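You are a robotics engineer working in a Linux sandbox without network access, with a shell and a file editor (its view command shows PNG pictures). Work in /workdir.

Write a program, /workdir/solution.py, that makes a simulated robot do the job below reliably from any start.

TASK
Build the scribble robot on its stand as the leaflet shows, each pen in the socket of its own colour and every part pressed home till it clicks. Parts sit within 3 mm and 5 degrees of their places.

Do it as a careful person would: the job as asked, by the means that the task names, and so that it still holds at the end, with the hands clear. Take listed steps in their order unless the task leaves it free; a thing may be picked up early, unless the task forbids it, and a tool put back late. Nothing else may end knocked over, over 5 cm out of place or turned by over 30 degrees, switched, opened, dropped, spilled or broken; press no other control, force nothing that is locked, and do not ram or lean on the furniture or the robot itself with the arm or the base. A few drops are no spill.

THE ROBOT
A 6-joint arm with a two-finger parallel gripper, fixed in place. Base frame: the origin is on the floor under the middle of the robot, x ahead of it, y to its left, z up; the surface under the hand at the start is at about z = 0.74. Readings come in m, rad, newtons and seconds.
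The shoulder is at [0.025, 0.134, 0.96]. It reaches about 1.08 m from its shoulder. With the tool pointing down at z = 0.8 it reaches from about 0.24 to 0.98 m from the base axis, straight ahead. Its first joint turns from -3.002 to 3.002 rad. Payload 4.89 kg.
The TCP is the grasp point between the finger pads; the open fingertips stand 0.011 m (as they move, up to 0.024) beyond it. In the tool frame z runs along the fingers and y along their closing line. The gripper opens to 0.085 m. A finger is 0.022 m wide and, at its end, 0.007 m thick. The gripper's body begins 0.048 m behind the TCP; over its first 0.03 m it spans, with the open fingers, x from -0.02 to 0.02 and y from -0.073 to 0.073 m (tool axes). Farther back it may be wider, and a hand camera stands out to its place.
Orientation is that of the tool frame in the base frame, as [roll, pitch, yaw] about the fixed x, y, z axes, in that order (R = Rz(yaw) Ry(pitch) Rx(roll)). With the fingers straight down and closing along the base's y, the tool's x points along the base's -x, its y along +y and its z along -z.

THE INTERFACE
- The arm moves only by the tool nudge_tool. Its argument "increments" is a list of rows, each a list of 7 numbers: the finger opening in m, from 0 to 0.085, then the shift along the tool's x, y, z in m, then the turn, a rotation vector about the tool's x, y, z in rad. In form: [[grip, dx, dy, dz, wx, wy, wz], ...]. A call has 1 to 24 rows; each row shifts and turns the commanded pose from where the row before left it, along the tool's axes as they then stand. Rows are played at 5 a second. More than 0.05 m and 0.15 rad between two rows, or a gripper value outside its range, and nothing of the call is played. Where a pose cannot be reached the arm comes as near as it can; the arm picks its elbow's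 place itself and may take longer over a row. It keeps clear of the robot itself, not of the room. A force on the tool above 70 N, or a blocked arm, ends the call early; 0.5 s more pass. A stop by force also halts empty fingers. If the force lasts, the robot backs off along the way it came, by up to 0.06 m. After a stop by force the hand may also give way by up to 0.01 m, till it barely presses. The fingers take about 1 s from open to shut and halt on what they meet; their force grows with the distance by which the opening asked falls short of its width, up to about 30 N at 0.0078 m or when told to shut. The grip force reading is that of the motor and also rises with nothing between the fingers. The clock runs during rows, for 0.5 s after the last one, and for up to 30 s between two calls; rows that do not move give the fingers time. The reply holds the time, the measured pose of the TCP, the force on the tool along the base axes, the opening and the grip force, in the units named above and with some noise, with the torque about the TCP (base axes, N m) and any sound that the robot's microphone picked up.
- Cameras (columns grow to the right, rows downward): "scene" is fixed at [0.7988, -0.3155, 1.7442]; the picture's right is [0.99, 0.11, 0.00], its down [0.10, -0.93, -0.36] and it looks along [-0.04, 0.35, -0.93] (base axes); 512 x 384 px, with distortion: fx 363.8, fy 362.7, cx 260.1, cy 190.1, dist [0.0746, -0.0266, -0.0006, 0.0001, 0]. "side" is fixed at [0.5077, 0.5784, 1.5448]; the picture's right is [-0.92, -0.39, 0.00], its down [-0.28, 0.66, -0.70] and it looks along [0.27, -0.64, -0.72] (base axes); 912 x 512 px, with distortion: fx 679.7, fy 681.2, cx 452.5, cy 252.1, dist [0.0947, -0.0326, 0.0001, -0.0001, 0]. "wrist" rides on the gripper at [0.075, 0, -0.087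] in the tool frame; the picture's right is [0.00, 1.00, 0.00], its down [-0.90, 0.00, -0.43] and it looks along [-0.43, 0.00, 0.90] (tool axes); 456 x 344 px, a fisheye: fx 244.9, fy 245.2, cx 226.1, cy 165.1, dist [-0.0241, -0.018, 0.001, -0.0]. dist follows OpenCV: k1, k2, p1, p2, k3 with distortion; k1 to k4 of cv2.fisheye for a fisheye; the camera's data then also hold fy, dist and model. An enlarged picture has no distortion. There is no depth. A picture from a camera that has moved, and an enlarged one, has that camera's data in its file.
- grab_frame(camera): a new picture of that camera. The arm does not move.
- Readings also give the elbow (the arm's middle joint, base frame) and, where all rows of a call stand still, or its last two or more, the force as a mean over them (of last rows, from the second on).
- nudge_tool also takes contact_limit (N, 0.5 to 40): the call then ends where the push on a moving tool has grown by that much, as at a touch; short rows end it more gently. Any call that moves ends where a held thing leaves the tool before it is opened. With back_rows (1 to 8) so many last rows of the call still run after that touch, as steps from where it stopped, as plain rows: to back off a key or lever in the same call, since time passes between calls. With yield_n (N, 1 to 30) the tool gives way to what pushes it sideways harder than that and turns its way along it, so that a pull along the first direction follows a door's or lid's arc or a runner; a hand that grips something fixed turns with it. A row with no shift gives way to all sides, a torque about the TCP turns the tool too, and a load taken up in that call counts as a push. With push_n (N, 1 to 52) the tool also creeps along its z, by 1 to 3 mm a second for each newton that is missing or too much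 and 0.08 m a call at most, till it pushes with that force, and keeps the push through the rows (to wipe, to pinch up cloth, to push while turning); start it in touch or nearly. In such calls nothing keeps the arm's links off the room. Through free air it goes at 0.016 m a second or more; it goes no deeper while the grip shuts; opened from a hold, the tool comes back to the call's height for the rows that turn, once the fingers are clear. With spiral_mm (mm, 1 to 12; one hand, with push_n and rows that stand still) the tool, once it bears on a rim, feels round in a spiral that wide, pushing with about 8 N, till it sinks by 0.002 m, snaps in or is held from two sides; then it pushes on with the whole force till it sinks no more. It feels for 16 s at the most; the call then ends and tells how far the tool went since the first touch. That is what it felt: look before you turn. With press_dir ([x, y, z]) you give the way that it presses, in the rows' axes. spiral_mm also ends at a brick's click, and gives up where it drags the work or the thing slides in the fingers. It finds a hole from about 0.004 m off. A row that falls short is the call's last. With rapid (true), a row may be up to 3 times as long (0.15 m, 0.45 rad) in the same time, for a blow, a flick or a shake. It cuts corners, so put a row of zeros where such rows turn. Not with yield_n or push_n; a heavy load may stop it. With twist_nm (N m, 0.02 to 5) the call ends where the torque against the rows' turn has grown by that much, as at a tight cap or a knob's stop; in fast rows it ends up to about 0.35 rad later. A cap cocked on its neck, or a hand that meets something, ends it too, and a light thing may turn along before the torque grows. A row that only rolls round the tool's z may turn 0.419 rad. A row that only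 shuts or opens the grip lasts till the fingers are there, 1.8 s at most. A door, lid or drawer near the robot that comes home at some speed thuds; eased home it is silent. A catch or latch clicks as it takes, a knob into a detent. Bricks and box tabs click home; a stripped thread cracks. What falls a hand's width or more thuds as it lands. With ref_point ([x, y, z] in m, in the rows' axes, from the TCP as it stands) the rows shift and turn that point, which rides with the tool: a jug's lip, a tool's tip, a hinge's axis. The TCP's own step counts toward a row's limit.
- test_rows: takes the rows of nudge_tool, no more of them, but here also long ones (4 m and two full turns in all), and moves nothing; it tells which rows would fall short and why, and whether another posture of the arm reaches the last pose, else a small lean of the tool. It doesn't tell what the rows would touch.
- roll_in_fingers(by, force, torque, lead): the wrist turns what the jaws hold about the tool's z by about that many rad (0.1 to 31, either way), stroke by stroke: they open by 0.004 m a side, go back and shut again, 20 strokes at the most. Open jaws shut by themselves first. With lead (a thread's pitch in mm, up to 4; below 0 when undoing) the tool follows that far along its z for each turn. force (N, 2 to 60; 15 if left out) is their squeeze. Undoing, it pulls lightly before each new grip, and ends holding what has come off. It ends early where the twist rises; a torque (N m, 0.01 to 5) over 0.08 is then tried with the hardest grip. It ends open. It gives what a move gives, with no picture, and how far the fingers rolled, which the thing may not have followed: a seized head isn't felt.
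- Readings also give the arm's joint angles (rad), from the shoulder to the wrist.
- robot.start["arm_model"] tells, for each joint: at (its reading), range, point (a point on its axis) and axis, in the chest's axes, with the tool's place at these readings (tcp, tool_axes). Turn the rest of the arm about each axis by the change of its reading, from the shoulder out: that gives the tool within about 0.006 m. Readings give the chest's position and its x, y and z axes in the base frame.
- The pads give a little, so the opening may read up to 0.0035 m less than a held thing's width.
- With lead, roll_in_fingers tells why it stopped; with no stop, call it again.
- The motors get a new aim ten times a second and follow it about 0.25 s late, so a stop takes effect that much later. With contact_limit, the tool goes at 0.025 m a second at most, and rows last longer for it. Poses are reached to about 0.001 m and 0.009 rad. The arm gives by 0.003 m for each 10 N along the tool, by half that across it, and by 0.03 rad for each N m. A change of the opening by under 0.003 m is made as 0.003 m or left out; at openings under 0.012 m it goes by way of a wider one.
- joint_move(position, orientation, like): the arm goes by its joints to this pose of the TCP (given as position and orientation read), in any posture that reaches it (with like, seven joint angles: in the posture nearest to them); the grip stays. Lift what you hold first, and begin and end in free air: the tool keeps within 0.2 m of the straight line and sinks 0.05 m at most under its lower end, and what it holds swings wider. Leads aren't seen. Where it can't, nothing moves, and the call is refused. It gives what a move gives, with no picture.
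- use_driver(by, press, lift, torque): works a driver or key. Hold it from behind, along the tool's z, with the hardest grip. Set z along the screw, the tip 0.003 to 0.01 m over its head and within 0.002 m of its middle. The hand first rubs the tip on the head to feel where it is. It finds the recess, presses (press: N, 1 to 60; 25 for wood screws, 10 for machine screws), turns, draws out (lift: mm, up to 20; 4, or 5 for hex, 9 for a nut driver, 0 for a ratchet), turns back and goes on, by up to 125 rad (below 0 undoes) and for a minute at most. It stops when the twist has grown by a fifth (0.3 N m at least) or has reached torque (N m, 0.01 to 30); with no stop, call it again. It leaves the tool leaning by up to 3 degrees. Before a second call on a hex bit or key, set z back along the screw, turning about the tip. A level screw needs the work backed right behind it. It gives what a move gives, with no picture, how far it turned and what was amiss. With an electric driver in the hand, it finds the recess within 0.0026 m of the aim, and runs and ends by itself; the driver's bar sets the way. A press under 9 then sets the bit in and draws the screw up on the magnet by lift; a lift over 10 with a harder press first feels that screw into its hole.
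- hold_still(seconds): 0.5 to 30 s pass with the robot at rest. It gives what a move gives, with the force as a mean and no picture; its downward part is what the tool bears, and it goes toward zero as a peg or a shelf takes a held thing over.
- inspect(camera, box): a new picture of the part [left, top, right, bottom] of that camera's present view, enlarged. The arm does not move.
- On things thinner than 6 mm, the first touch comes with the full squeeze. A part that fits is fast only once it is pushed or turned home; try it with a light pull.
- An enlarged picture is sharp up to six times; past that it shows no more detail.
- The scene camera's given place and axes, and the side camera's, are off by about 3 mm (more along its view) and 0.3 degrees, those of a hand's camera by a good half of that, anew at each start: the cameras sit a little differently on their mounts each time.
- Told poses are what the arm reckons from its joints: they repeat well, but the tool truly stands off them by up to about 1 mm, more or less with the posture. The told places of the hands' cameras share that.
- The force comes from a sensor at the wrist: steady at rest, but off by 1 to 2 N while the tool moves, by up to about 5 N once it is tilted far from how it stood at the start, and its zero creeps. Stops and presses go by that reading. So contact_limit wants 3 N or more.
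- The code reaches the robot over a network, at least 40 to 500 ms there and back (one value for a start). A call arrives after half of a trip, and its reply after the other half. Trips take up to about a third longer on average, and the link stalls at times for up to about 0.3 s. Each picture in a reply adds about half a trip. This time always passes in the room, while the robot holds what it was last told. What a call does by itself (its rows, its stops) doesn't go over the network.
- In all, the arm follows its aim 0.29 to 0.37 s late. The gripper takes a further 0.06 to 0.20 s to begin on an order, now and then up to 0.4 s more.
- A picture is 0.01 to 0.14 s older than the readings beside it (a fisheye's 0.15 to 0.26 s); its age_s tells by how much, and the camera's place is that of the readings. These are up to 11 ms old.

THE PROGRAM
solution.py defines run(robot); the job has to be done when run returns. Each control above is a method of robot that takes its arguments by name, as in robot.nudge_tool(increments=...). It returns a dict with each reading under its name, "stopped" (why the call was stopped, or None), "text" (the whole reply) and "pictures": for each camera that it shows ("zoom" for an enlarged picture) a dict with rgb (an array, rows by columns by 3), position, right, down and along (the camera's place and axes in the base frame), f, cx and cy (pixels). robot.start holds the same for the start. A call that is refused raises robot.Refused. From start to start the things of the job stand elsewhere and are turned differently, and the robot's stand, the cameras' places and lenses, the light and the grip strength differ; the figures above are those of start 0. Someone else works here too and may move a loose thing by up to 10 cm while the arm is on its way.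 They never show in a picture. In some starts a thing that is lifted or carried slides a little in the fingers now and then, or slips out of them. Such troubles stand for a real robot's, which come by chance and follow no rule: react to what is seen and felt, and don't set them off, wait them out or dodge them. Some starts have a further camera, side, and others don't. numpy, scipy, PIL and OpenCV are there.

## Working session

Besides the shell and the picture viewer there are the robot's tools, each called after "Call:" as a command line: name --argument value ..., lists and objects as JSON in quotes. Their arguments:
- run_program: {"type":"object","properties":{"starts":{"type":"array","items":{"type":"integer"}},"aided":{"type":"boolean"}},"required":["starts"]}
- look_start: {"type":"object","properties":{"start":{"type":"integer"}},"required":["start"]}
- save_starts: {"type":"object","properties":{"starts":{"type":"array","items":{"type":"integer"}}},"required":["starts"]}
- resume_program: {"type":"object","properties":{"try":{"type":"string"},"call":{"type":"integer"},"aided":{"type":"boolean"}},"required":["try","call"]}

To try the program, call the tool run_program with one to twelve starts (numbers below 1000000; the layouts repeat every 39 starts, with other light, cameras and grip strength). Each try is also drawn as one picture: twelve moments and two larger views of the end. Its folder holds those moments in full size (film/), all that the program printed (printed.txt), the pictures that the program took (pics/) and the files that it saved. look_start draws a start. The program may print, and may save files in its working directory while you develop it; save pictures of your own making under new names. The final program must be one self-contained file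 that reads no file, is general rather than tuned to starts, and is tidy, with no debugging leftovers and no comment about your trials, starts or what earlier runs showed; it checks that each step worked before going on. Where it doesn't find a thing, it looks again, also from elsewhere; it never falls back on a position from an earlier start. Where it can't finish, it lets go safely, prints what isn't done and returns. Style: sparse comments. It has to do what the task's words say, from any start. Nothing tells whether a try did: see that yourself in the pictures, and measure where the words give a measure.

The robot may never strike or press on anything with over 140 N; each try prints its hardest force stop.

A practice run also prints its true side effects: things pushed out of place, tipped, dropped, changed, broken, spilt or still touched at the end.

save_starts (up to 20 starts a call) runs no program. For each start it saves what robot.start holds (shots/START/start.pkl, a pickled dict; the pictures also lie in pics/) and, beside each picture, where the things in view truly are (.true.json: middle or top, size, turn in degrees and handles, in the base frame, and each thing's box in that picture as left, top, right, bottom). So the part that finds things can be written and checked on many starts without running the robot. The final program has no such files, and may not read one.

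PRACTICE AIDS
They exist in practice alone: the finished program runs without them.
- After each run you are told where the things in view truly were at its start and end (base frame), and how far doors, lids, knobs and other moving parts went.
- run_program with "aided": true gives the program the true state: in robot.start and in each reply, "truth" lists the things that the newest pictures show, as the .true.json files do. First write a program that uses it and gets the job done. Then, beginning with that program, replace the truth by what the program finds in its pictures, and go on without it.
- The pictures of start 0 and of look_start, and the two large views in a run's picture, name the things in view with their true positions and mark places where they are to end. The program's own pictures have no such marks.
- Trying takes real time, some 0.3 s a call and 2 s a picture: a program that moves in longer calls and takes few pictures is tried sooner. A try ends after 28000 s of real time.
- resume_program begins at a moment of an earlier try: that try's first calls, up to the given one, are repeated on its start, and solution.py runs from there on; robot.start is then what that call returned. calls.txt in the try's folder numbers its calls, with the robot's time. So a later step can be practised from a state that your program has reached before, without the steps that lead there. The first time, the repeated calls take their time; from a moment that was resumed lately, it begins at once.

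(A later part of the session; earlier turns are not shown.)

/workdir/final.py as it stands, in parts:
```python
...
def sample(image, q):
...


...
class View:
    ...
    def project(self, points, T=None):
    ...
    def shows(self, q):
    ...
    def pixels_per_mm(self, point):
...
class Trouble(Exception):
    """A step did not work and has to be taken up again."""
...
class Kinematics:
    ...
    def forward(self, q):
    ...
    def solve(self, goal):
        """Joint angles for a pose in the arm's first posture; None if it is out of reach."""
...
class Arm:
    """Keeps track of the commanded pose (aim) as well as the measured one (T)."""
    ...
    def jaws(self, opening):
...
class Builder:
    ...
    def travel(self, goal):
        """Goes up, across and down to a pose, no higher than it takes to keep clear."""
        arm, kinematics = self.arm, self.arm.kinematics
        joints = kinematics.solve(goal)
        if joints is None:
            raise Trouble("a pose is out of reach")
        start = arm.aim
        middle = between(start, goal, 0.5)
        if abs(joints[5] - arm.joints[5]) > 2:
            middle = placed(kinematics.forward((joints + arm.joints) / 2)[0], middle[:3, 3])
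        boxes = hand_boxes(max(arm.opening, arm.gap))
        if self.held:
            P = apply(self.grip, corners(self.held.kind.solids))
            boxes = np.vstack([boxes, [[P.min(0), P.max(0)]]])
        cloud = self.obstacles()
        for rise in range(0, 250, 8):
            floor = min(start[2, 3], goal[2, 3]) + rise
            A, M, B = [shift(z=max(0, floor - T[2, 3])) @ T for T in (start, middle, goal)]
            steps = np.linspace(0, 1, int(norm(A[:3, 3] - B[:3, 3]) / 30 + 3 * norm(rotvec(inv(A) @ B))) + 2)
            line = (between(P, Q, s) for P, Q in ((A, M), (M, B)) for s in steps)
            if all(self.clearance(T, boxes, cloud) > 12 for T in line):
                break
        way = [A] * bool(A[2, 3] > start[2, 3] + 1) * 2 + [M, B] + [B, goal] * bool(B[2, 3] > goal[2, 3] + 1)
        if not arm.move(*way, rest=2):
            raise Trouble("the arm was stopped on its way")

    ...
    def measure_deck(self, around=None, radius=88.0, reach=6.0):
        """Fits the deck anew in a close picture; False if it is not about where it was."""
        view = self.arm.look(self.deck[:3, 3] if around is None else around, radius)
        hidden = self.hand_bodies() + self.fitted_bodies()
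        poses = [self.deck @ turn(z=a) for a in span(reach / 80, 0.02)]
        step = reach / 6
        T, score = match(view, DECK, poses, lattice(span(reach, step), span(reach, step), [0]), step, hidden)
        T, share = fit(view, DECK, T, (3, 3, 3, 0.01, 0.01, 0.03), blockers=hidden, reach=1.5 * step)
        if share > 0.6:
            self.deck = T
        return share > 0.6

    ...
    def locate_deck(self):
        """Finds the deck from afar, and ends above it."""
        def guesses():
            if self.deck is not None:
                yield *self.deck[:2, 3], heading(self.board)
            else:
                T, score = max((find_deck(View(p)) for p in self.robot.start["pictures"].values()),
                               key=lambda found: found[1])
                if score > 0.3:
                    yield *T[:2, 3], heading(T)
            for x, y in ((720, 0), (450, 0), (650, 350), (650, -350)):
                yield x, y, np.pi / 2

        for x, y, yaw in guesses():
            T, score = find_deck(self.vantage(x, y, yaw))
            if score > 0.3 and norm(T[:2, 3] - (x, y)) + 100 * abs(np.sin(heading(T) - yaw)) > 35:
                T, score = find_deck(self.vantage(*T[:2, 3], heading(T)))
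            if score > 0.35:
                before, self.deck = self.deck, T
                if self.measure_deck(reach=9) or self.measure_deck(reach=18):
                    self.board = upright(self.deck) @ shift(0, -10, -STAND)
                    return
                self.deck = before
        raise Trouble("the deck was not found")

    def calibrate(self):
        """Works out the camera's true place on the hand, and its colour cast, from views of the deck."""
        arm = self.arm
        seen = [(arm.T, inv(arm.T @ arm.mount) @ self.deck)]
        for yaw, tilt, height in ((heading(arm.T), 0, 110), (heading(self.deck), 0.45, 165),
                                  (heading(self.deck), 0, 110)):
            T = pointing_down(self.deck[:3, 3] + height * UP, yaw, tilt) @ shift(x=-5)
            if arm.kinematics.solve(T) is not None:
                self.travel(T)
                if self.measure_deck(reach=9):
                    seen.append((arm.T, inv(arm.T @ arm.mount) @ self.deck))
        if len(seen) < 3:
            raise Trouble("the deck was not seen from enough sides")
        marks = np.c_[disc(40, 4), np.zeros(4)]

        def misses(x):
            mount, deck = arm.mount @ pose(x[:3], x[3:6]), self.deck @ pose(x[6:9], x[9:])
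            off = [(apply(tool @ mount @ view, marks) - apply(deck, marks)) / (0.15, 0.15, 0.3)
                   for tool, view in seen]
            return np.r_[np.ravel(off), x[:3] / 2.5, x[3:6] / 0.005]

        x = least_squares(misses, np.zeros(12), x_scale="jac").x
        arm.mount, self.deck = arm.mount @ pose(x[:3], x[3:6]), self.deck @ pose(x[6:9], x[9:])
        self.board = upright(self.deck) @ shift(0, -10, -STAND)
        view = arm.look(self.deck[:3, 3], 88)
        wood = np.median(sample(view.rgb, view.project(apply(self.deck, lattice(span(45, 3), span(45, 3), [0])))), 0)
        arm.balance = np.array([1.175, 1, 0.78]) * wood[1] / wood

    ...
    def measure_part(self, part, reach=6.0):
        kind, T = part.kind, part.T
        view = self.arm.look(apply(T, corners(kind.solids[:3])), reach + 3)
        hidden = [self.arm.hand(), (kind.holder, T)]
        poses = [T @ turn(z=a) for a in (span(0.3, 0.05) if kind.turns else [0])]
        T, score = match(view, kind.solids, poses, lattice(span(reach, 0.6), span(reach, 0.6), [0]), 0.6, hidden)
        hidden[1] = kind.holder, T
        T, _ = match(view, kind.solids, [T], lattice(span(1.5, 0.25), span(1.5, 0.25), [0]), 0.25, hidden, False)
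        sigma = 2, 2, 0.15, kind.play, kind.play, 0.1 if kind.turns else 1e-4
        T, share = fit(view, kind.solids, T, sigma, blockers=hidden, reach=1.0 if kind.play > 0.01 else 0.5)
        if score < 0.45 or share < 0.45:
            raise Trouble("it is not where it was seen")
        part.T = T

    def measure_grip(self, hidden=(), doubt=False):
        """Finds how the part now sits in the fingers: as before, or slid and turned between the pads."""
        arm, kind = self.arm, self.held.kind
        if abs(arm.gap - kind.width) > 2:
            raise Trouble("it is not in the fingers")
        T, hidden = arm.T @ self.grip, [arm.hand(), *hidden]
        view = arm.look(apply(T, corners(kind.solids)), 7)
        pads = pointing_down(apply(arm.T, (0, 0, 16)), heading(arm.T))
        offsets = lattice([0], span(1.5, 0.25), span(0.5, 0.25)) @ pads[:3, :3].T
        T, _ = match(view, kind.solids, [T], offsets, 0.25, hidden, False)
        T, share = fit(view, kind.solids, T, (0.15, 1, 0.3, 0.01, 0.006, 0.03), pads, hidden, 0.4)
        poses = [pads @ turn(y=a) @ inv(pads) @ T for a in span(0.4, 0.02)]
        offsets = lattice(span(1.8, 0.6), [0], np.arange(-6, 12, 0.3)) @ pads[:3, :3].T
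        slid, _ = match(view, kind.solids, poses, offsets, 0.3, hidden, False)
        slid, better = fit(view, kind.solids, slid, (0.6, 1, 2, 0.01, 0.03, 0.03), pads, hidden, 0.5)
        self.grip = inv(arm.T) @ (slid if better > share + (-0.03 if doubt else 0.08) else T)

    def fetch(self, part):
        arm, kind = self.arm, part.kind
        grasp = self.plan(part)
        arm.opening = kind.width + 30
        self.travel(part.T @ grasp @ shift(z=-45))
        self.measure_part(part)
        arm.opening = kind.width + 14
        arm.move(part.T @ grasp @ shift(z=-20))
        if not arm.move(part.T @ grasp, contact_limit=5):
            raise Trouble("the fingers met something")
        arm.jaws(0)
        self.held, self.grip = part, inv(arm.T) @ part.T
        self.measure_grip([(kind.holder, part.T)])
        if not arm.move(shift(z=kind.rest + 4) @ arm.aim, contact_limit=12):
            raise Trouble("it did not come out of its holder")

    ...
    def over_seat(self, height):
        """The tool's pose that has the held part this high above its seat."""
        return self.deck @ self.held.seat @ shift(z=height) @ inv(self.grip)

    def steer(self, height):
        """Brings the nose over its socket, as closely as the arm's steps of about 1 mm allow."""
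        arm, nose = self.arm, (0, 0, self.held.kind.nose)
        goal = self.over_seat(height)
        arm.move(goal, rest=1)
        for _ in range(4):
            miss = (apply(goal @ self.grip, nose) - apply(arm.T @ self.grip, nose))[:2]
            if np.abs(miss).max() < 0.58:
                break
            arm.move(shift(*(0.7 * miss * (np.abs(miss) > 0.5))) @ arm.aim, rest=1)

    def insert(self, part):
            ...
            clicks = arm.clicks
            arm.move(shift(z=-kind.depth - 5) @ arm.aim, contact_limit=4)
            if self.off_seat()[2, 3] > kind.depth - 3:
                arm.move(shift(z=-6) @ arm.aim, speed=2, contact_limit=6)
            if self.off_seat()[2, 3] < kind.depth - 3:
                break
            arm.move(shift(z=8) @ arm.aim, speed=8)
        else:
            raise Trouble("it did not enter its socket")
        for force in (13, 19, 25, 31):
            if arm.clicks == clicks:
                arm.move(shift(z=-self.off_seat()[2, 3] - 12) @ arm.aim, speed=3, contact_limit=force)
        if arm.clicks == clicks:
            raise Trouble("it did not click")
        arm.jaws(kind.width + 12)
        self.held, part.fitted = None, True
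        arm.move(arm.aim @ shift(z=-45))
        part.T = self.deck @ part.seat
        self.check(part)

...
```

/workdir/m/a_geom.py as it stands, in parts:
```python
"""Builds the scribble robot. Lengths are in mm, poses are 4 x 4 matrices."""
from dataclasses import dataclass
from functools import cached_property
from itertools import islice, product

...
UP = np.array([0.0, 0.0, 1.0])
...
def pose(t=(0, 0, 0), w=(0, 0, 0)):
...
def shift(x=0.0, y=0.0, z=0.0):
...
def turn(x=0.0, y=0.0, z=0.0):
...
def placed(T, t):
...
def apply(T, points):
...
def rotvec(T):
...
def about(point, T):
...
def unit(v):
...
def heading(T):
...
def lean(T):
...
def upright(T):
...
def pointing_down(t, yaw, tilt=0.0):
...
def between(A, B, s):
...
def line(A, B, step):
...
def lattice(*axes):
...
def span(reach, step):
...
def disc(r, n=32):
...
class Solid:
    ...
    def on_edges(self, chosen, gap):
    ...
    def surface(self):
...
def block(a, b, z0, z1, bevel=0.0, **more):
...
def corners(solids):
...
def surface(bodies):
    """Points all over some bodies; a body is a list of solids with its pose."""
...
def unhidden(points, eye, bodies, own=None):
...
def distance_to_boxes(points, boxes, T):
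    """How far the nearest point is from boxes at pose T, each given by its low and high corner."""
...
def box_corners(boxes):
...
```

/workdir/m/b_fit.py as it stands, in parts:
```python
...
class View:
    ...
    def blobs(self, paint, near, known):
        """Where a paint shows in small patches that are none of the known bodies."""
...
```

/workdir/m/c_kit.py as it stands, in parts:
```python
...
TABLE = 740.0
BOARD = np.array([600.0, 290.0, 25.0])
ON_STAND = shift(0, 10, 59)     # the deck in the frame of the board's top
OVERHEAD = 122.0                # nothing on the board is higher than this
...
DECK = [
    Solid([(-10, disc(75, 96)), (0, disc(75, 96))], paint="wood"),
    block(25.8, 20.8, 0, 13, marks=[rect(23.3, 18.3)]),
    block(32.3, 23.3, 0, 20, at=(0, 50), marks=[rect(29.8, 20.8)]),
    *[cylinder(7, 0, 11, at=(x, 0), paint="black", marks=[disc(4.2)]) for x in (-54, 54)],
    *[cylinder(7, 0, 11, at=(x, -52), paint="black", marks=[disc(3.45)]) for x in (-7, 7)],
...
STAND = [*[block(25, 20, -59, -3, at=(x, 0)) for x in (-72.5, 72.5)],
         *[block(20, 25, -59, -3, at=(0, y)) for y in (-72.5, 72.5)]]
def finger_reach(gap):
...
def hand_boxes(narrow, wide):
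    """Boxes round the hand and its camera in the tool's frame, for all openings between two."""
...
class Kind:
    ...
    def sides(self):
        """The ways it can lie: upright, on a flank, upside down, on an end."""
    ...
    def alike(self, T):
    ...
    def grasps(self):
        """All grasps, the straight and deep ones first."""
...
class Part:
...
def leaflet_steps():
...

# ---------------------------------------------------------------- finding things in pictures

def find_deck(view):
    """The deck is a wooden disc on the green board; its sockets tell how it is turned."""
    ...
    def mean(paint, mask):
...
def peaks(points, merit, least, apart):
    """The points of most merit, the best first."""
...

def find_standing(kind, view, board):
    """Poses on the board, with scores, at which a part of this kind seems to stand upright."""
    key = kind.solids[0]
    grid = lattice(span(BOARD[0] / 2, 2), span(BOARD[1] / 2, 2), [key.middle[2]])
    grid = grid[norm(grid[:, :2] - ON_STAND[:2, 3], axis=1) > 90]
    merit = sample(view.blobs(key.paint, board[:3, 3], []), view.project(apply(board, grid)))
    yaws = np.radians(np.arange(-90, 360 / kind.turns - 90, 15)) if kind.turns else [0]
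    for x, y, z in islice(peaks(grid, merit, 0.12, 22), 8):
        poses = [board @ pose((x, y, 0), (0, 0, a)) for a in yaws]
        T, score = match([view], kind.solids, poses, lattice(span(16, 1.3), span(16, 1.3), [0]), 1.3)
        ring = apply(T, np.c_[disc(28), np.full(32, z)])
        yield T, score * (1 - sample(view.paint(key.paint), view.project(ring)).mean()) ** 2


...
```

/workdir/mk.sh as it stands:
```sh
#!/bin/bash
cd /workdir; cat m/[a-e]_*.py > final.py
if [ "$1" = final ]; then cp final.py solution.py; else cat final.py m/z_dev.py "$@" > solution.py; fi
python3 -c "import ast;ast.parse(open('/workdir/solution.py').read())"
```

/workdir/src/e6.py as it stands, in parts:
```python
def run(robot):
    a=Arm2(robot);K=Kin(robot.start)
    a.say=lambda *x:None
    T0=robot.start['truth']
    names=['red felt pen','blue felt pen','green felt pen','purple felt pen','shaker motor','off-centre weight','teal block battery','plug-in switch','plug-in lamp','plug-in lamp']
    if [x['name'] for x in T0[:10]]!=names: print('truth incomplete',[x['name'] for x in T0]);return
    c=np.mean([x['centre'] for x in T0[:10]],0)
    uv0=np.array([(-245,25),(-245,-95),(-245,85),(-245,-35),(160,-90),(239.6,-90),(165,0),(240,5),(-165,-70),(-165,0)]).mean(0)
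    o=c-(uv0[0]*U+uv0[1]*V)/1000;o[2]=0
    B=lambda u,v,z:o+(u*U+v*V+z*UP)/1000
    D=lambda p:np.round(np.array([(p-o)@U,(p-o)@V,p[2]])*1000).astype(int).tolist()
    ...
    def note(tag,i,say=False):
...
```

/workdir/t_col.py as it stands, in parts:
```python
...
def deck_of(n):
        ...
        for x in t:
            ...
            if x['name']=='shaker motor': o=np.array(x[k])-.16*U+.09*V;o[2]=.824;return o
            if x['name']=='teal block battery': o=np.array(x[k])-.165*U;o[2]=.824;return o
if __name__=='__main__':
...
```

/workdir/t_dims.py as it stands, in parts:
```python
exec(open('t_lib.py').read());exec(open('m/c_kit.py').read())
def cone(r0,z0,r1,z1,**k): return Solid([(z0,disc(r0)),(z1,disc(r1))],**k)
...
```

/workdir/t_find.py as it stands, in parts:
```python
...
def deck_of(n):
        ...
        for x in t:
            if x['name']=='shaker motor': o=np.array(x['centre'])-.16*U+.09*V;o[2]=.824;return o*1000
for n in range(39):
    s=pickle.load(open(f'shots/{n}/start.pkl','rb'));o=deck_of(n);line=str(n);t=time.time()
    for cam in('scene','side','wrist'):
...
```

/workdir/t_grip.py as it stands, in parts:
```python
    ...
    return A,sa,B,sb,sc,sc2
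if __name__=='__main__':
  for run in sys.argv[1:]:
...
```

```bash
cd /workdir && rm m/e_build.py && python3 - <<'E'
s=open('m/c_kit.py').read()
s=s.replace('def find_standing(kind, view, board):','def find_standing(kind, view, board, known):').replace('view.blobs(key.paint, board[:3, 3], [])','view.blobs(key.paint, board[:3, 3], known)')
open('m/c_kit.py','w').write(s)
E
cat > m/e_room.py <<'E'


# ---------------------------------------------------------------- planning

WRIST_RADIUS = 62.0


class Room:
    """What is known to stand where."""

    def __init__(self, kinematics):
        self.kinematics, self.parts = kinematics, leaflet_steps()
        self.deck = self.board = self.leaflet = None

    def follow_deck(self):
        """Moves the board, and what lies on it, to where the deck now is."""
        board = upright(self.deck) @ inv(ON_STAND)
        for part in self.parts:
            if part.T is not None:
                part.T = board @ inv(self.board) @ part.T
        self.board = board
        if self.leaflet is None:
            self.leaflet = board @ shift(y=BOARD[1] / 2 + 15)

    def other_parts(self, part):
        return [(p.kind.solids, self.deck @ p.seat if p.fitted else p.T)
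                for p in self.parts if p is not part and p.T is not None]

    def bodies(self, without=None):
        holders = [(p.kind.holder, self.board @ p.home) for p in self.parts if p.home is not None and p.kind.holder]
        return [(DECK, self.deck), (STAND, self.deck), *holders, *self.other_parts(without)]

    def under_deck(self, kind, T):
        P = apply(inv(self.deck) @ T, corners(kind.solids))
        return P[:, 2].max() < 0 and norm(P[:, :2], axis=1).min() < 79

    def in_socket(self, part, T):
        kind, off = part.kind, inv(self.deck @ part.seat) @ T
        return (off[2, 3] < kind.depth - 3 and norm(apply(off, (0, 0, kind.nose))[:2]) < 3 and lean(off) < 0.15
                and (kind.turns != 1 or abs(heading(off)) < 0.07))

    def pushed_clear(self, T, joints, outline, height=OVERHEAD):
        """The nearest pose that has hand and wrist so high above the board, and short of the leaflet."""
        P = apply(T, np.vstack([outline, self.kinematics.wrist(joints)]))
        radius = np.r_[np.zeros(len(outline)), [WRIST_RADIUS] * 3]
        rise = max(0, self.board[2, 3] + height - (P[:, 2] - radius).min()) * UP
        _, y, z = apply(inv(self.leaflet), P + rise).T
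        beyond = (y + radius - 0.3 * z)[z - radius < 255].max(initial=0)
        return shift(*(rise - beyond * self.leaflet[:3, 1])) @ T


@dataclass
class Route:
    T: np.ndarray       # the part's pose
    grasp: Grasp
    back: float         # the open hand comes down this far back along its fingers
    out: np.ndarray     # the level move after which the part can go straight up


class Planner:
    """Finds grasps of one part that are in reach and keep clear of everything else."""

    def __init__(self, room, part):
        self.room, self.part, self.kind, self.routes = room, part, part.kind, {}
        rim = block(*BOARD[:2], -1, 0)
        self.things = surface(room.bodies(part))
        self.cloud = np.vstack([self.things, apply(room.board, rim.on_edges(rim.sharp, 5)[0])])
        self.own = surface([(part.kind.solids, np.eye(4))])
        self.axes = np.array([grasp.tool[:3, :3] for grasp in part.kind.grasps])

    def clear(self, tools, boxes):
        for tool in tools:
            P = apply(inv(self.room.board) @ tool, box_corners(boxes))
            floor = np.where((np.abs(P[:, :2]) < BOARD[:2] / 2).all(1), 0, -BOARD[2])
            if (P[:, 2] - floor).min() < 1 or distance_to_boxes(self.cloud, boxes, tool) < 0.3:
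                return False
        return True

    def clear_way_up(self, tool, via, boxes):
        top = shift(z=max(0, self.room.board[2, 3] + OVERHEAD - via[2, 3])) @ via
        return self.clear(line(tool, via, 8) + line(via, top, 12), boxes)

    def in_reach(self, tool, outline):
        room, kinematics = self.room, self.room.kinematics
        joints = kinematics.solve(tool)
        if joints is None or not np.allclose(room.pushed_clear(tool, joints, outline, -99), tool):
            return False
        wrist = apply(tool, kinematics.wrist(joints))
        free = min(wrist[:, 2].min() - room.board[2, 3], norm(self.things - wrist[:, None], axis=2).min())
        return free > WRIST_RADIUS and kinematics.solve(room.pushed_clear(tool, joints, outline)) is not None

    def ways_out(self, T, tool):
        if not self.room.under_deck(self.kind, T):
            yield shift()
            return
        outward = unit((tool[:3, 3] - self.room.deck[:3, 3]) * (1, 1, 0))
        box = np.array([[self.own.min(0) + 2, self.own.max(0) - 2]])
        for distance, angle in product(range(10, 100, 10), (0, 0.5, -0.5, 1, -1)):
            out = shift(*apply(turn(z=angle), distance * outward + 3 * UP))
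            if not self.room.under_deck(self.kind, out @ T) and all(
                    distance_to_boxes(self.things, box, S) > 0 for S in line(T, out @ T, 6)[1:]):
                yield out

    def route(self, T, grasp):
        """How the hand gets to the part at T and away with it; None if it cannot."""
        tool, boxes = T @ grasp.tool, hand_boxes(grasp.width, grasp.opening)
        outline = np.vstack([box_corners(boxes), apply(inv(grasp.tool), corners(self.kind.solids))])
        if not self.clear([tool], boxes) or not self.in_reach(tool, outline):
            return None
        back = next((b for b in (45, 80) if self.clear_way_up(tool, tool @ shift(z=-b), boxes)
                     and self.in_reach(tool @ shift(z=-b), box_corners(boxes))), None)
        out = back and next((S for S in self.ways_out(T, tool) if self.clear_way_up(tool, S @ tool, boxes)), None)
        return None if out is None else Route(T, grasp, back, out)

    def downward(self, T):
        """Which grasps of the part at T have the fingers point downward and close about level."""
        _, y, z = (T[2, :3] @ self.axes).T
        return (z < -0.48) & (np.abs(y) < 0.45)

    def first_route(self, poses, usable, i):
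        grasp = self.kind.grasps[i]
        for T in compress(poses, usable[:, i]):
            key = T.tobytes(), i
            if key not in self.routes:
                pinched = distance_to_boxes(self.own, hand_boxes(grasp.width, grasp.width), grasp.tool)
                self.routes[key] = self.route(T, grasp) if pinched > -0.4 else None
            if self.routes[key]:
                return self.routes[key]
        return None

    def link(self, start, goal, tries):
        """The routes at both ends for the best grasp that takes the part from one pose to another."""
        starts, goals = self.kind.alike(start), self.kind.alike(goal)
        at_start, at_goal = (np.array([self.downward(T) for T in poses]) for poses in (starts, goals))
        picks = ((i, self.first_route(starts, at_start, i)) for i in np.flatnonzero(at_start.any(0) & at_goal.any(0)))
        for i, pick in islice(((i, pick) for i, pick in picks if pick), tries):
            put = self.first_route(goals, at_goal, i)
            if put:
                return pick, put
        return None

    def resting_places(self):
        """Poses in which the part can be left: on free patches of the board, or in its holder."""
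        room, kind = self.room, self.kind
        grid = apply(room.board, lattice(span(220, 20), span(80, 20), [0]))
        free = cKDTree(self.things[:, :2]).query(grid[:, :2])[0]
        patches = list(islice(peaks(grid, np.minimum(free, 60) - 0.03 * norm(grid[:, :2], axis=1), -99, 70), 4))
        for side, patch, yaw in product(kind.sides[not kind.stands:3], patches, np.radians(range(0, 360, 30))):
            P = apply(side, self.own)
            low, high = P.min(0), P.max(0)
            T = pose(patch, (0, 0, yaw)) @ shift(*-(low + high)[:2] / 2, -low[2]) @ side
            if distance_to_boxes(self.things, np.array([[self.own.min(0), self.own.max(0)]]), T) > 4:
                yield T
        if kind.holder and self.part.home is not None:
            yield room.board @ self.part.home

    def plan(self):
        """Routes to the seat or, failing that, to a place where the part can be taken better."""
        start, seat = self.part.T, self.room.deck @ self.part.seat
        routes = self.link(start, seat, 200)
        if routes:
            return *routes, True
        for place in self.resting_places():
            routes = self.link(start, place, 30)
            if routes and (place[2, 2] > start[2, 2] + 0.5 or self.link(place, seat, 60)):
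                return *routes, False
        raise Trouble("the hand cannot get at it")
E
cat > m/f_build.py <<'E'


# ---------------------------------------------------------------- the job

class Builder:
    def __init__(self, robot):
        self.robot, self.arm = robot, Arm(robot)
        self.room = Room(self.arm.kinematics)
        self.held = None    # the part in the hand
        self.grip = None    # its pose in the tool's frame
        self.grasp = None

    # ---- moving

    def move(self, *goals, **options):
        arrived = self.arm.move(*goals, **options)
        if self.held and self.arm.gap < 4:
            self.held = None
            raise Trouble("it slipped out of the fingers")
        return arrived

    def outline(self):
        P = box_corners(hand_boxes(0, 85))
        return np.vstack([P, apply(self.grip, corners(self.held.kind.solids))]) if self.held else P

    def travel(self, goal, opening=85.0, down=False):
        """Goes up, and across above everything, till the hand is over a pose or down at it."""
        arm, kinematics, outline = self.arm, self.arm.kinematics, self.outline()
        start, first, last = arm.aim, arm.joints, kinematics.solve(goal)
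        if last is None:
            raise Trouble("a pose is out of reach")
        speed = 22 if self.held else 35
        rows = int(max(norm(goal[:2, 3] - start[:2, 3]) / speed, np.abs(last - first)[3:].sum() / 0.12)) + 1
        way = []
        for s in np.linspace(0, 1, rows + 1):
            joints, T = first + s * (last - first), between(start, goal, s)
            if 0 < s < 1:
                T = placed(kinematics.forward(joints)[0], T[:3, 3])
            way.append(self.room.pushed_clear(T, joints, outline))
        arrived = way[0][2, 3] < start[2, 3] + 3 or self.move(way[0], speed=speed)
        if not self.held:
            arm.opening = opening
        if not (arrived and self.move(*way[1:], *[way[-1], goal] * down, speed=36, rest=2)):
            raise Trouble("the arm was stopped on its way")

    # ---- finding the deck

    def look(self, around, radius, without=None):
        """A close picture, with the things that may hide something in it."""
        near = [(solids, T) for solids, T in self.room.bodies(without)
                if solids is not without and norm(T[:2, 3] - np.reshape(around, (-1, 3)).mean(0)[:2]) < 170]
        if self.held and self.held is not without:
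            near.append((self.held.kind.solids, self.arm.T @ self.grip))
        return self.arm.look(around, radius, near)

    def measure_deck(self, around, radius, reach):
        """Fits the deck anew in a close picture; False if it is not about where it was."""
        room, step = self.room, reach / 6
        view = self.look(around, radius, DECK) if room.board is not None else self.arm.look(around, radius)
        poses = [room.deck @ turn(z=a) for a in span(reach / 80, 0.02)]
        T, _ = match([view], DECK, poses, lattice(span(reach, step), span(reach, step), [0]), step)
        T, share = fit([view], DECK, T, (3, 3, 3, 0.01, 0.01, 0.03), 1.5 * step)
        if share > 0.55:
            room.deck = T
        return share > 0.55

    def vantage(self, x, y, yaw):
        """Goes high above a place, to look across a line at the given yaw from the robot's side."""
        yaw = yaw + np.pi / 2 * (1 if np.sin(yaw) * x - np.cos(yaw) * y > 0 else -1)
        T = pointing_down((x, y, TABLE + 315), yaw) @ shift(x=25)
        while self.arm.kinematics.solve(T) is None and norm(T[:2, 3]) > 400:
            T = placed(T, T[:3, 3] * (0.97, 0.97, 1))
        if self.room.board is None:
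            self.move(T, rest=2)
        else:
            self.travel(T)

    def locate_deck(self):
        """Finds the deck from afar and ends above it; tells whether the board has moved."""
        room, before = self.room, self.room.deck

        def guesses():
            if before is not None:
                yield *before[:2, 3], heading(before)
            else:
                T, score = max((find_deck(View(p)) for p in self.robot.start["pictures"].values()),
                               key=lambda found: found[1])
                if score > 0.3:
                    yield *T[:2, 3], heading(T)
            for x, y in ((720, 0), (450, 0), (650, 350), (650, -350)):
                yield x, y, np.pi / 2

        for x, y, yaw in guesses():
            self.vantage(x, y, yaw)
            T, score = find_deck(self.arm.look())
            if score > 0.3 and norm(T[:2, 3] - (x, y)) + 100 * abs(np.sin(heading(T) - yaw)) > 35:
                self.vantage(*T[:2, 3], heading(T))
                T, score = find_deck(self.arm.look())
            for room.deck in [T] * (score > 0.3) + [before] * (before is not None):
                if any(self.measure_deck(room.deck[:3, 3], 88, reach) for reach in (9, 18)):
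                    moved = room.board is None or norm((room.board @ ON_STAND - room.deck)[:2, 3]) > 3
                    if moved:
                        room.follow_deck()
                    return moved
            room.deck = before
        raise Trouble("the deck was not found")

    def calibrate(self):
        """Works out the camera's true place on the hand, and its colour cast, from views of the deck."""
        arm, room = self.arm, self.room
        seen = [(arm.T, inv(arm.T @ arm.mount) @ room.deck)]
        for yaw, tilt, height in ((heading(arm.T), 0, 110), (heading(room.deck), 0.45, 165),
                                  (heading(room.deck), 0, 110)):
            T = pointing_down(room.deck[:3, 3] + height * UP, yaw, tilt) @ shift(x=-5)
            if arm.kinematics.solve(T) is not None:
                self.travel(T)
                if not self.measure_deck(room.deck[:3, 3], 88, 5):
                    raise Trouble("the deck is not where it was seen")
                seen.append((arm.T, inv(arm.T @ arm.mount) @ room.deck))
        marks = np.c_[disc(40, 4), np.zeros(4)]

        def misses(x):
            mount, deck = arm.mount @ pose(x[:3], x[3:6]), room.deck @ pose(x[6:9], x[9:])
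            off = [(apply(tool @ mount @ view, marks) - apply(deck, marks)) / (0.15, 0.15, 0.3)
                   for tool, view in seen]
            return np.r_[np.ravel(off), x[:3] / 2.5, x[3:6] / 0.005]

        x = least_squares(misses, np.zeros(12), x_scale="jac").x
        if np.abs(misses(x)).max() > 12:
            raise Trouble("the views of the deck disagree")
        arm.mount, room.deck = arm.mount @ pose(x[:3], x[3:6]), room.deck @ pose(x[6:9], x[9:])
        room.follow_deck()
        view = arm.look(room.deck[:3, 3], 88)
        wood = np.median(sample(view.rgb, view.project(apply(room.deck, lattice(span(45, 3), span(45, 3), [0])))), 0)
        arm.balance = np.array([1.175, 1, 0.78]) * wood[1] / wood

    # ---- finding the parts

    def survey(self):
        """Finds the parts standing in their holders, the most colourful first."""
        room, views = self.room, []
        for side in (-1, 1):
            self.vantage(*apply(room.board, (150 * side, 0, 0))[:2], heading(room.board))
            views.append(self.arm.look(apply(room.board, (190 * side, 0, 30)), 160))
        for part in reversed(room.parts):
            known = room.other_parts(part)
            found = [f for view in views for f in find_standing(part.kind, view, room.board, known)]
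            T, score = max(found, key=lambda f: f[1], default=(None, 0))
            if score > 0.33:
                part.T, part.home = T, inv(room.board) @ T

    def viewpoints(self, point, height, tilts, count):
        """Takes the camera to so many places, well apart, from which it looks straight at a point."""
        arm, room, options, rays = self.arm, self.room, [], []
        for tilt, yaw in product(tilts, np.radians(range(0, 360, 30))):
            T = pointing_down((0, 0, room.board[2, 3] + height), yaw, tilt)
            ray, eye = (T @ arm.mount)[:3, 2:].T
            T = shift(*(point - eye - ray * (point[2] - eye[2]) / ray[2])) @ T
            joints = arm.kinematics.solve(T)
            if joints is not None and np.allclose(room.pushed_clear(T, joints, self.outline()), T):
                if unhidden(point[None], (T @ arm.mount)[:3, 3], [(DECK[:1] + STAND, room.deck)])[0]:
                    options.append((T, ray, joints, tilts.index(tilt)))
        for _ in range(count):
            options = [o for o in options if all(o[1] @ ray < 0.82 for ray in rays)]
            if options:
                T, ray, *_ = min(options, key=lambda o: norm(o[2] - arm.joints) + 4 * o[3])
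                rays.append(ray)
                self.travel(T)
                yield

    def examine(self, part, spot):
        """Looks closely from two sides at a spot where the part may be; True if it is there."""
        size = norm(corners(part.kind.solids) - part.kind.solids[0].middle, axis=1).max()
        views = [self.look(spot, size + 18, part)
                 for _ in self.viewpoints(spot, OVERHEAD + 35, (0, -0.25, 0.3, -0.5, 0.6), 2)]
        T, score = find_lying(part.kind, views, spot) if len(views) == 2 else (None, 0)
        if score > 0.5:
            part.T = T
        return score > 0.5

    def search(self, part):
        """Looks all over the board, under the deck and on the table round about for a lost part."""
        room, paint = self.room, part.kind.solids[0].paint
        grid = apply(room.board, lattice(span(520, 5), span(230, 5), np.arange(-19, 105, 6)))
        best, second, fresh = np.zeros(len(grid)), np.zeros(len(grid)), np.ones(len(grid), bool)
        side = np.sign(part.home[0, 3]) if part.home is not None else 1
        rounds = [((130 * side, 0), (0, 0.3), 2), ((-130 * side, 0), (0, 0.3), 2),
                  *[(at, (-0.5, -0.25), 2) for at in ((55, -45), (-55, -45), (55, 65), (-55, 65))],
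                  ((350 * side, 0), (0.3, 0, 0.6), 2), ((-350 * side, 0), (0.3, 0, 0.6), 2)]
        for at, tilts, count in rounds:
            point = apply(room.board, (*at, 8))
            known = [([s for s in DECK if s.paint == paint], room.deck), *room.other_parts(part)]
            for _ in self.viewpoints(point, OVERHEAD + 70, tilts, count):
                view = self.arm.look()
                q = view.project(grid)
                merit = sample(view.blobs(paint, point, known + view.blockers), q) * view.shows(q)
                best, second = np.maximum(best, merit), np.maximum(second, np.minimum(best, merit))
            for spot in islice(peaks(grid, (second + 0.3 * np.minimum(best, 2 * second)) * fresh, 0.2, 30), 3):
                if self.examine(part, spot):
                    return
                fresh &= norm(grid - spot, axis=1) > 22
        raise Trouble("it was not found")

    def measure_part(self, part, reach):
        """Fits a part anew in a close picture; it counts as lost if it is not about where it was."""
        room, kind, T, step = self.room, part.kind, part.T, max(reach / 10, 0.5)
        standing = lean(T) < 0.2
        at_home = standing and part.home is not None and norm((room.board @ part.home - T)[:3, 3]) < 5
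        view = self.look(apply(T, corners(kind.solids[:3])), reach + 4, part)
        angles = [0] if standing and not kind.turns else span(0.03 * reach, 0.05)
        poses = [about(apply(T, kind.solids[0].middle), turn(z=a)) @ T for a in angles]
        T, score = match([view], kind.solids, poses, lattice(span(reach, step), span(reach, step), [0]), step)
        T, _ = match([view], kind.solids, [T], lattice(span(1.5, 0.25), span(1.5, 0.25), [0]), 0.25, False)
        play = kind.play if standing else 0.003
        sigma = 2, 2, 0.15, play, play, 0.1 if len(angles) > 1 else 1e-4
        T, share = fit([view], kind.solids, T, sigma, 1.0 if play > 0.01 else 0.5, shift(*T[:3, 3]))
        part.T = T if min(score, share) > 0.4 else None
        if part.T is None:
            raise Trouble("it is not where it was seen")
        if at_home:
            part.home = inv(room.board) @ upright(T)

    def measure_grip(self):
        """Finds how the part now sits in the fingers: as before, or slid and turned between the pads."""
        arm, solids = self.arm, self.held.kind.solids
        T = arm.T @ self.grip
        view = self.look(apply(T, corners(solids)), 7, self.held)
        across = arm.T[:3, 1]
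        down = unit(across * across[2] - UP)
        pads = placed(arm.T, apply(arm.T, (0, 0, 16)))
        pads[:3, :3] = np.c_[np.cross(across, down), across, down]
        offsets = lattice([0], span(1.5, 0.25), span(0.5, 0.25)) @ pads[:3, :3].T
        T, _ = match([view], solids, [T], offsets, 0.25, False)
        T, share = fit([view], solids, T, (0.15, 1, 0.3, 0.01, 0.006, 0.03), 0.4, pads)
        poses = [pads @ turn(y=a) @ inv(pads) @ T for a in span(0.4, 0.02)]
        offsets = lattice(span(1.8, 0.6), [0], np.arange(-6, 14, 0.3)) @ pads[:3, :3].T
        slid, _ = match([view], solids, poses, offsets, 0.3, False)
        slid, better = fit([view], solids, slid, (0.6, 1, 2, 0.01, 0.03, 0.03), 0.5, pads)
        before, after = (view.project(apply(S, corners(solids))) for S in (T, slid))
        moved = norm(after - before, axis=1).mean() / view.pixels_per_mm(pads[:3, 3])
        self.grip = inv(arm.T) @ (slid if better > share + 0.05 and moved > 0.4 else T)

    # ---- taking and leaving a part

    def fetch(self, part):
        """Picks a part up; gives the pose where it is to be laid down, or None if it can go to its seat."""
        arm, room, kind = self.arm, self.room, part.kind
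        if part.T is None:
            self.search(part)
        else:
            pick, *_ = Planner(room, part).plan()
            self.travel(pick.T @ pick.grasp.tool @ shift(z=-pick.back), pick.grasp.width + 30)
            self.measure_part(part, 10)
        pick, put, direct = Planner(room, part).plan()
        part.T, grasp = pick.T, pick.grasp
        if direct:
            part.seat = inv(room.deck) @ put.T
        self.travel(part.T @ grasp.tool @ shift(z=-pick.back), grasp.opening, down=True)
        self.measure_part(part, 3)
        self.grasp, tool = grasp, part.T @ grasp.tool
        if not (arm.move(tool @ shift(z=-20)) and arm.move(tool, contact_limit=5)):
            if norm((arm.T - tool)[:3, 3]) > 2.5:
                self.let_go(part, None, pick.back)
                raise Trouble("the fingers met something")
            arm.move(shift(z=1) @ arm.aim)
        arm.jaws(0)
        if not -3.6 < arm.gap - grasp.width < 2:
            self.let_go(part, None, pick.back)
            raise Trouble("the fingers did not close on it")
        self.held, self.grip, T, part.T = part, inv(arm.T) @ part.T, part.T, None
        self.measure_grip()
        if not room.in_socket(part, T):
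            rims = [s.corners[:, 2].max() - kind.nose for s in kind.holder if lean(T) < 0.2]
            way = [shift(z=pick.out[2, 3]), pick.out, shift(z=max(rims + [kind.depth * (T[2, 3] > TABLE + 30)]) + 8) @ pick.out]
            if not self.move(*[S @ arm.aim for S in way], contact_limit=12):
                self.move(tool, contact_limit=5)
                self.let_go(part, None, pick.back)
                raise Trouble("it did not come free")
        return None if direct else put.T

    def let_go(self, part, T, back=45):
        self.held, part.T = None, T
        self.arm.jaws(self.grasp.opening)
        self.arm.move(self.arm.aim @ shift(z=-back))

    def lay_down(self, part, place):
        arm, kind = self.arm, part.kind
        self.travel(place @ inv(self.grip))
        self.measure_grip()
        rims = [s.corners[:, 2].max() - kind.nose for s in kind.holder if lean(place) < 0.2]
        self.move(shift(z=max(rims + [0]) + 10) @ place @ inv(self.grip), speed=22)
        self.move(shift(z=-3) @ place @ inv(self.grip), contact_limit=4)
        spot = apply(arm.T @ self.grip, kind.solids[0].middle)
        self.let_go(part, None)
        self.examine(part, spot)

    def put_aside(self, part):
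        """Leaves the held part in its holder or on the board, wherever the present grip allows."""
        planner, grasp = Planner(self.room, part), replace(self.grasp, tool=inv(self.grip))
        places = [T for place in planner.resting_places() for T in part.kind.alike(place)]
        places.sort(key=lambda T: round((T @ grasp.tool)[2, 2], 1))
        self.lay_down(part, next((T for T in places if planner.route(T, grasp)), places[0]))

    # ---- putting a part in

    def over_seat(self, height):
        """The tool's pose that has the held part this high above its seat."""
        return self.room.deck @ self.held.seat @ shift(z=height) @ inv(self.grip)

    def height(self):
        return (self.arm.T @ self.grip - self.room.deck @ self.held.seat)[2, 3]

    def steer(self, goal):
        """Brings the nose over its socket, as closely as the arm's steps of about 1 mm allow."""
        arm, nose = self.arm, (0, 0, self.held.kind.nose)
        self.move(goal, rest=1)
        for _ in range(4):
            miss = (apply(goal @ self.grip, nose) - apply(arm.T @ self.grip, nose))[:2]
            if np.abs(miss).max() < 0.58:
                break
            if norm(miss) > 4:
                raise Trouble("its socket is out of reach")
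            self.move(shift(*(0.7 * miss * (np.abs(miss) > 0.5))) @ arm.aim, rest=1)

    def enter(self, part):
        arm, kind = self.arm, part.kind
        socket = apply(self.room.deck @ part.seat, (0, 0, kind.nose + kind.depth))
        self.travel(self.over_seat(kind.depth + 6))
        if not self.measure_deck(socket, 70, 6):
            raise Trouble("the deck is not where it was seen")
        self.measure_grip()
        for attempt, aside in enumerate((0, 0, 1, -1, 1j, -1j, 2, -2)):
            self.move(self.over_seat(kind.depth + 6), speed=22, rest=2)
            self.measure_deck(socket, 60, 2)
            self.measure_grip()
            aside *= np.exp(1j * heading(arm.T))
            self.steer(shift(aside.real, aside.imag) @ self.over_seat(kind.depth + 3))
            self.move(shift(z=-kind.depth - 5) @ arm.aim, contact_limit=4)
            for force in (8, 13)[:attempt + 1]:
                if self.height() > kind.depth - 3:
                    self.move(shift(z=-7) @ arm.aim, speed=2, contact_limit=force)
            if self.height() < kind.depth - 3:
                return
            self.move(shift(z=8) @ arm.aim, speed=8)
        raise Trouble("it did not enter its socket")

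    def insert(self, part):
        arm, room, clicks = self.arm, self.room, self.arm.clicks
        if not room.in_socket(part, arm.T @ self.grip):
            self.enter(part)
        for force in (13, 19, 25, 31, 38):
            if arm.clicks == clicks:
                self.move(shift(z=-max(self.height(), 0) - 12) @ arm.aim, speed=3, contact_limit=force)
        if arm.clicks == clicks:
            self.measure_grip()
            if room.in_socket(part, arm.T @ self.grip):
                self.let_go(part, arm.T @ self.grip)
            raise Trouble("it did not click")
        seat = room.deck @ part.seat
        self.let_go(part, seat)
        try:
            self.measure_part(part, 2)
        except Trouble:
            part.T = seat
            self.examine(part, apply(seat, part.kind.solids[0].middle))
        if norm((part.T - seat)[:3, 3]) > 4:
            raise Trouble("it is not in its place")
        part.fitted = True

    # ---- the steps in their order

    def prepare(self):
        for tries_left in (2, 1, 0):
            try:
                self.locate_deck()
                self.calibrate()
                return self.survey()
            except Trouble:
                if not tries_left:
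                    raise

    def fit_part(self, part):
        trouble = Trouble("it could not be brought to its socket")
        for _ in range(10):
            try:
                place = None if self.held else self.fetch(part)
                if place is None:
                    return self.insert(part)
                self.lay_down(part, place)
            except Trouble as error:
                trouble = error
                print(f"{part.name}: {trouble}; trying again")
                self.regroup(part)
        raise Trouble(f"{part.name}: {trouble}")

    def regroup(self, part):
        with suppress(Trouble):
            if not self.locate_deck() and self.held:
                self.put_aside(part)

    def leave(self):
        with suppress(Trouble):
            if self.held:
                self.put_aside(self.held)
        with suppress(Trouble):
            if self.room.board is not None:
                self.vantage(*apply(self.room.board, (0, -120, 0))[:2], heading(self.room.board))


def run(robot):
    builder = Builder(robot)
    try:
        builder.prepare()
        for part in builder.room.parts:
            builder.fit_part(part)
    except (Trouble, robot.Refused) as trouble:
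        print("Stopped:", trouble)
    builder.leave()
    missing = [part.name for part in builder.room.parts if not part.fitted]
    print("Not fitted: " + ", ".join(missing) if missing else "All parts have clicked home.")
E
sed -i 's/^from dataclasses import dataclass/from contextlib import suppress\nfrom dataclasses import dataclass, replace/; s/^from itertools import islice, product/from itertools import compress, islice, product/' m/a_geom.py
sed -i 's/\[a-e\]/[a-f]/' mk.sh
cat > m/z_dev.py <<'E'

# ===== development only =====
import pickle, time, traceback, sys
np.set_printoptions(precision=2, suppress=True, linewidth=220)
LOG, OUT, CTX = [], [], {}
def say(*a):
    OUT.append(' '.join(map(str, a)))
def rel(T):
    return 'None' if T is None else '%s %s' % (np.round(T[:3, 3], 2), np.round(np.degrees(rotvec(T)), 1))
_take, _look, _fit, _match, _nudge, _run, _lying, _plan = Arm.take, Arm.look, fit, match, Arm.nudge, run, find_lying, Planner.plan
def take(self, r):
    CTX['r'] = r
    return _take(self, r)
def look(self, around=None, radius=0.0, blockers=()):
    v = _look(self, around, radius, blockers)
    b = CTX.get('b');f = sys._getframe(1)
    while f.f_code.co_name in ('look', '<listcomp>'): f = f.f_back
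    LOG.append(dict(tag=f.f_code.co_name, pic=v.picture, T=v.T, tool=self.T, gap=self.gap, balance=self.balance, deck=b.room.deck, board=b.room.board, around=around,
                    held=b.held and b.held.name, grip=b.grip, fits=[], truth=CTX['r'].get('truth'), t=CTX['r']['time_s'], part=CTX.get('part'),
                    parts=[(p.name, p.T, p.home, p.seat, p.fitted) for p in b.room.parts]))
    return v
def fit(views, solids, T, *a, **k):
    B, share = _fit(views, solids, T, *a, **k)
    b = CTX['b'];name = 'deck' if solids is DECK else next(p.name for p in b.room.parts if p.kind.solids is solids)
    LOG[-1]['fits'].append((name, T, B, share))
    tag = LOG[-1]['tag']
    if tag in ('measure_grip', 'examine'):
        CTX.setdefault('sh', []).append('%.2f/%.2f' % (CTX['score'], share))
    elif name == 'deck':
        say('  #%d deck  sc %.2f sh %.2f  d %s' % (len(LOG) - 1, CTX['score'], share, rel(inv(b.room.deck) @ B)))
    else:
        say('  #%d %s sc %.2f sh %.2f  on board %s' % (len(LOG) - 1, name, CTX['painted'], share, rel(inv(b.room.board) @ B)))
    return B, share
def match(*a):
    T, s = _match(*a);CTX['score'] = s
    if len(a) == 5: CTX['painted'] = s
    return T, s
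def find_lying(kind, views, spot):
    CTX['sh'] = [];t = time.process_time();T, s = _lying(kind, views, spot);B = inv(CTX['b'].room.board)
    LOG[-1]['fits'].append((CTX['part'], T, T, s))
    say('  #%d EXAMINE' % (len(LOG) - 1), apply(B, spot).round(), *CTX['sh'], 'score %.2f' % s, apply(B @ T, kind.solids[0].middle), 'axis', (B @ T)[:3, 2], 'cpu %.1f' % (time.process_time() - t))
    return T, s
def plan(self):
    t = time.process_time();pick, put, direct = r = _plan(self);g = pick.grasp
    say('  plan', 'direct' if direct else 'STAGE ' + rel(inv(self.room.board) @ put.T), 'w', g.width, g.opening, 'tips', apply(g.tool, (0, 0, finger_reach(g.width))).round(1), 'tilt %.0f/%.0f' % tuple(180 - np.degrees(lean(x.T @ g.tool)) for x in (pick, put)),
        'back', pick.back, 'out', pick.out[:3, 3], 'cpu %.1f' % (time.process_time() - t))
    return r
Planner.plan = plan
def nudge(self, steps, **o):
    ok = _nudge(self, steps, **o);r = CTX['r'];b = CTX.get('b');CTX['calls'] = CTX.get('calls', 0) + 1
    heard = [l for l in r['text'].splitlines() if 'heard' in l]
    off = inv(b.room.deck @ b.held.seat) @ self.T @ b.grip if b and b.held else None
    if o or heard or not ok or (off is not None and abs(off[:2, 3]).max() < 3):
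        where = rel(shift(z=-b.held.kind.nose) @ off @ shift(z=b.held.kind.nose)) if off is not None else ''
        st = r['stopped'] or ''
        say('    t%.0f' % r['time_s'], *o.values(), where, 'F', r['contact_force'], 'gap %.1f' % self.gap, *heard, 'touch' if 'as much as was asked' in st else '!STOP ' + st[:70] if st else '')
    return ok
Arm.take, Arm.look, Arm.nudge = take, look, nudge
def traced(name):
    f = getattr(Builder, name)
    def g(self, *a, **k):
        names = [x.name for x in a if isinstance(x, Part)]
        if names: CTX['part'] = names[0]
        say('==', name, *names, 't%.0f' % CTX['r']['time_s'], 'call', CTX.get('calls', 0) + len(LOG) + 1)
        try:
            return f(self, *a, **k)
        except Trouble as e:
            say('!! TROUBLE in', name, e);raise
        finally:
            if name == 'survey':
                for p in self.room.parts: say('   ', p.name, rel(p.home))
            if name == 'calibrate': say('    mount', rel(inv(self.arm.told_mount) @ self.arm.mount), 'deck', rel(self.room.deck), self.arm.balance)
    setattr(Builder, name, g)
for _n in ('locate_deck', 'calibrate', 'survey', 'fetch', 'insert', 'search', 'lay_down', 'put_aside'):
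    traced(_n)
_mg = Builder.measure_grip
def measure_grip(self, *a, **k):
    G = self.grip;CTX['sh'] = []
    try:
        return _mg(self, *a, **k)
    finally:
        c = apply(inv(G), (0, 0, 18));D = shift(*-c) @ inv(G) @ self.grip @ shift(*c);big = norm(D[:3, 3]) > 1.2 or norm(rotvec(D)) > .035
        say('  #%d grip' % (len(LOG) - 1), *CTX['sh'], 'd', rel(D), '!SLID ' + self.held.name if big else '')
Builder.measure_grip = measure_grip
_init = Builder.__init__
def init(self, robot):
    CTX.pop('b', None);_init(self, robot);CTX['b'] = self
Builder.__init__ = init
def run(robot):
    try:
        _run(robot)
    except Exception:
        say(traceback.format_exc());print(traceback.format_exc()[-300:]);robot.grab_frame(camera='scene');robot.grab_frame(camera='wrist')
    finally:
        open('trace.txt', 'w').write('\n'.join(OUT) + '\n')
        pickle.dump(LOG, open('log.pkl', 'wb'))
        print('slid', sum('!SLID' in l for l in OUT), 'snaps', CTX['b'].arm.clicks, 'cpu %.0f' % time.process_time())
E
./mk.sh && python3 -m pyflakes final.py 2>&1 | head; ls shots | head -50 | tr '\n' ' '; cat shots/0/pics/*side*.true.json | head -c 700
```

```text
python3.13: No module named pyflakes
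0 1 10 11 12 13 14 15 16 17 18 19 2 20 21 22 23 24 25 26 27 28 29 3 30 31 32 33 34 35 36 37 38 4 5 6 7 8 9 {"time_s": 0.0, "things": [{"name": "red felt pen", "centre": [0.665, 0.198, 0.819], "size": [0.016, 0.016, 0.108], "yaw": -45.0, "tilt": 1, "foot_top_z": [0.765, 0.873], "box": [445, 403, 459, 444]}, {"name": "blue felt pen", "centre": [0.58, 0.113, 0.819], "size": [0.016, 0.016, 0.108], "yaw": -45.0, "tilt": 0, "foot_top_z": [0.765, 0.873], "box": [537, 370, 546, 408]}, {"name": "green felt pen", "centre": [0.708, 0.24, 0.819], "size": [0.016, 0.016, 0.108], "yaw": -45.0, "tilt": 1, "foot_top_z": [0.765, 0.873], "box": [394, 421, 410, 462]}, {"name": "purple felt pen", "centre": [0.623, 0.155, 0.819], "size": [0.016, 0.016, 0.108], "yaw": -45.0, "tilt": 0, "foot_top_z": [0.765, 0.873], "bo
```

```bash
cd /workdir && cat > t_plan.py <<'E'
import pickle,glob,json,time,sys
exec(open('final.py').read())
np.set_printoptions(precision=1,suppress=True,linewidth=200)
NAMES={'shaker motor':'motor','off-centre weight':'weight','plug-in switch':'switch','teal block battery':'battery'}
PARTS=leaflet_steps()
def make(n):
    s=pickle.load(open(f'shots/{n}/start.pkl','rb'));th={}
    for f in glob.glob(f'shots/{n}/pics/*.true.json'):
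        for t in json.load(open(f))['things']: th[(t['name'],tuple(t['centre']))]=t
    room=Room(Kinematics(s));th=list(th.values())
    for p,q in zip(room.parts,PARTS): p.kind=q.kind
    d=next((t for t in th if 'deck' in t['name']),None)
    room.deck=pose((*np.array(d['centre'][:2])*1000,824),(0,0,np.radians(d['yaw'])));room.follow_deck()
    for t in th:
        nm=NAMES.get(t['name'],t['name'].replace(' felt',''))
        p=next((p for p in room.parts if p.T is None and (p.name==nm or 'lamp' in nm and 'lamp' in p.name)),None)
        if p:
            p.T=pose((*np.array(t['centre'][:2])*1000,765),(0,0,np.radians(t['yaw'])))@shift(-9.2*(nm=='weight'));p.home=inv(room.board)@p.T
    return room
def tilt(r): return round(180-np.degrees(lean(r.T@r.grasp.tool)))
if __name__=='__main__':
  for n in map(int,sys.argv[1:]):
    room=make(n);o=[];t=time.time()
    for p in room.parts:
        if p.T is None: o.append('-');p.T=room.deck@p.seat;p.fitted=True;continue
        try:
            a,b,d=Planner(room,p).plan();g=a.grasp
            o.append(('' if d else 'STAGE')+'%d/%.0f'%(tilt(a),apply(g.tool,(0,0,finger_reach(g.width)))[2])+('n' if g.opening-g.width<10 else '')+('' if g.width==p.kind.holds[0][3] else 'X'))
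        except Trouble: o.append('FAIL')
        p.fitted=True
    print(n,*o,'%.1fs'%(time.time()-t),flush=True)
E
(python3 t_plan.py $(seq 0 19) & python3 t_plan.py $(seq 20 38); wait) 2>&1 | sort -n
```

```text
                              ~^^^^^^^^^^
                              ~^^^^^^^^^^
    room.deck=pose((*np.array(d['centre'][:2])*1000,824),(0,0,np.radians(d['yaw'])));room.follow_deck()
    room.deck=pose((*np.array(d['centre'][:2])*1000,824),(0,0,np.radians(d['yaw'])));room.follow_deck()
    room=make(n);o=[];t=time.time()
    room=make(n);o=[];t=time.time()
  File "/workdir/t_plan.py", line 13, in make
  File "/workdir/t_plan.py", line 13, in make
  File "/workdir/t_plan.py", line 23, in <module>
  File "/workdir/t_plan.py", line 23, in <module>
Traceback (most recent call last):
Traceback (most recent call last):
TypeError: 'NoneType' object is not subscriptable
TypeError: 'NoneType' object is not subscriptable
```

```bash
cd /workdir && python3 - <<'E'
import json,glob
for f in glob.glob('shots/0/pics/*.true.json'): print(f[-20:],[(t['name'][:14],t['centre'],t['yaw']) for t in json.load(open(f))['things'] if 'pen' not in t['name'] and 'lamp' not in t['name']])
E
```

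```text
/000_wrist.true.json [('shaker motor', [0.87, -0.17, 0.782], -45.0), ('off-centre wei', [0.926, -0.226, 0.781], -45.0), ('teal block bat', [0.937, -0.11, 0.789], -45.0), ('plug-in switch', [0.993, -0.159, 0.78], -45.0)]
s/000_side.true.json [('shaker motor', [0.87, -0.17, 0.782], -45.0), ('off-centre wei', [0.926, -0.226, 0.781], -45.0), ('teal block bat', [0.937, -0.11, 0.789], -45.0), ('plug-in switch', [0.993, -0.159, 0.78], -45.0)]
/000_scene.true.json [('shaker motor', [0.87, -0.17, 0.782], -45.0), ('off-centre wei', [0.926, -0.226, 0.781], -45.0), ('teal block bat', [0.937, -0.11, 0.789], -45.0), ('plug-in switch', [0.993, -0.159, 0.78], -45.0)]
```

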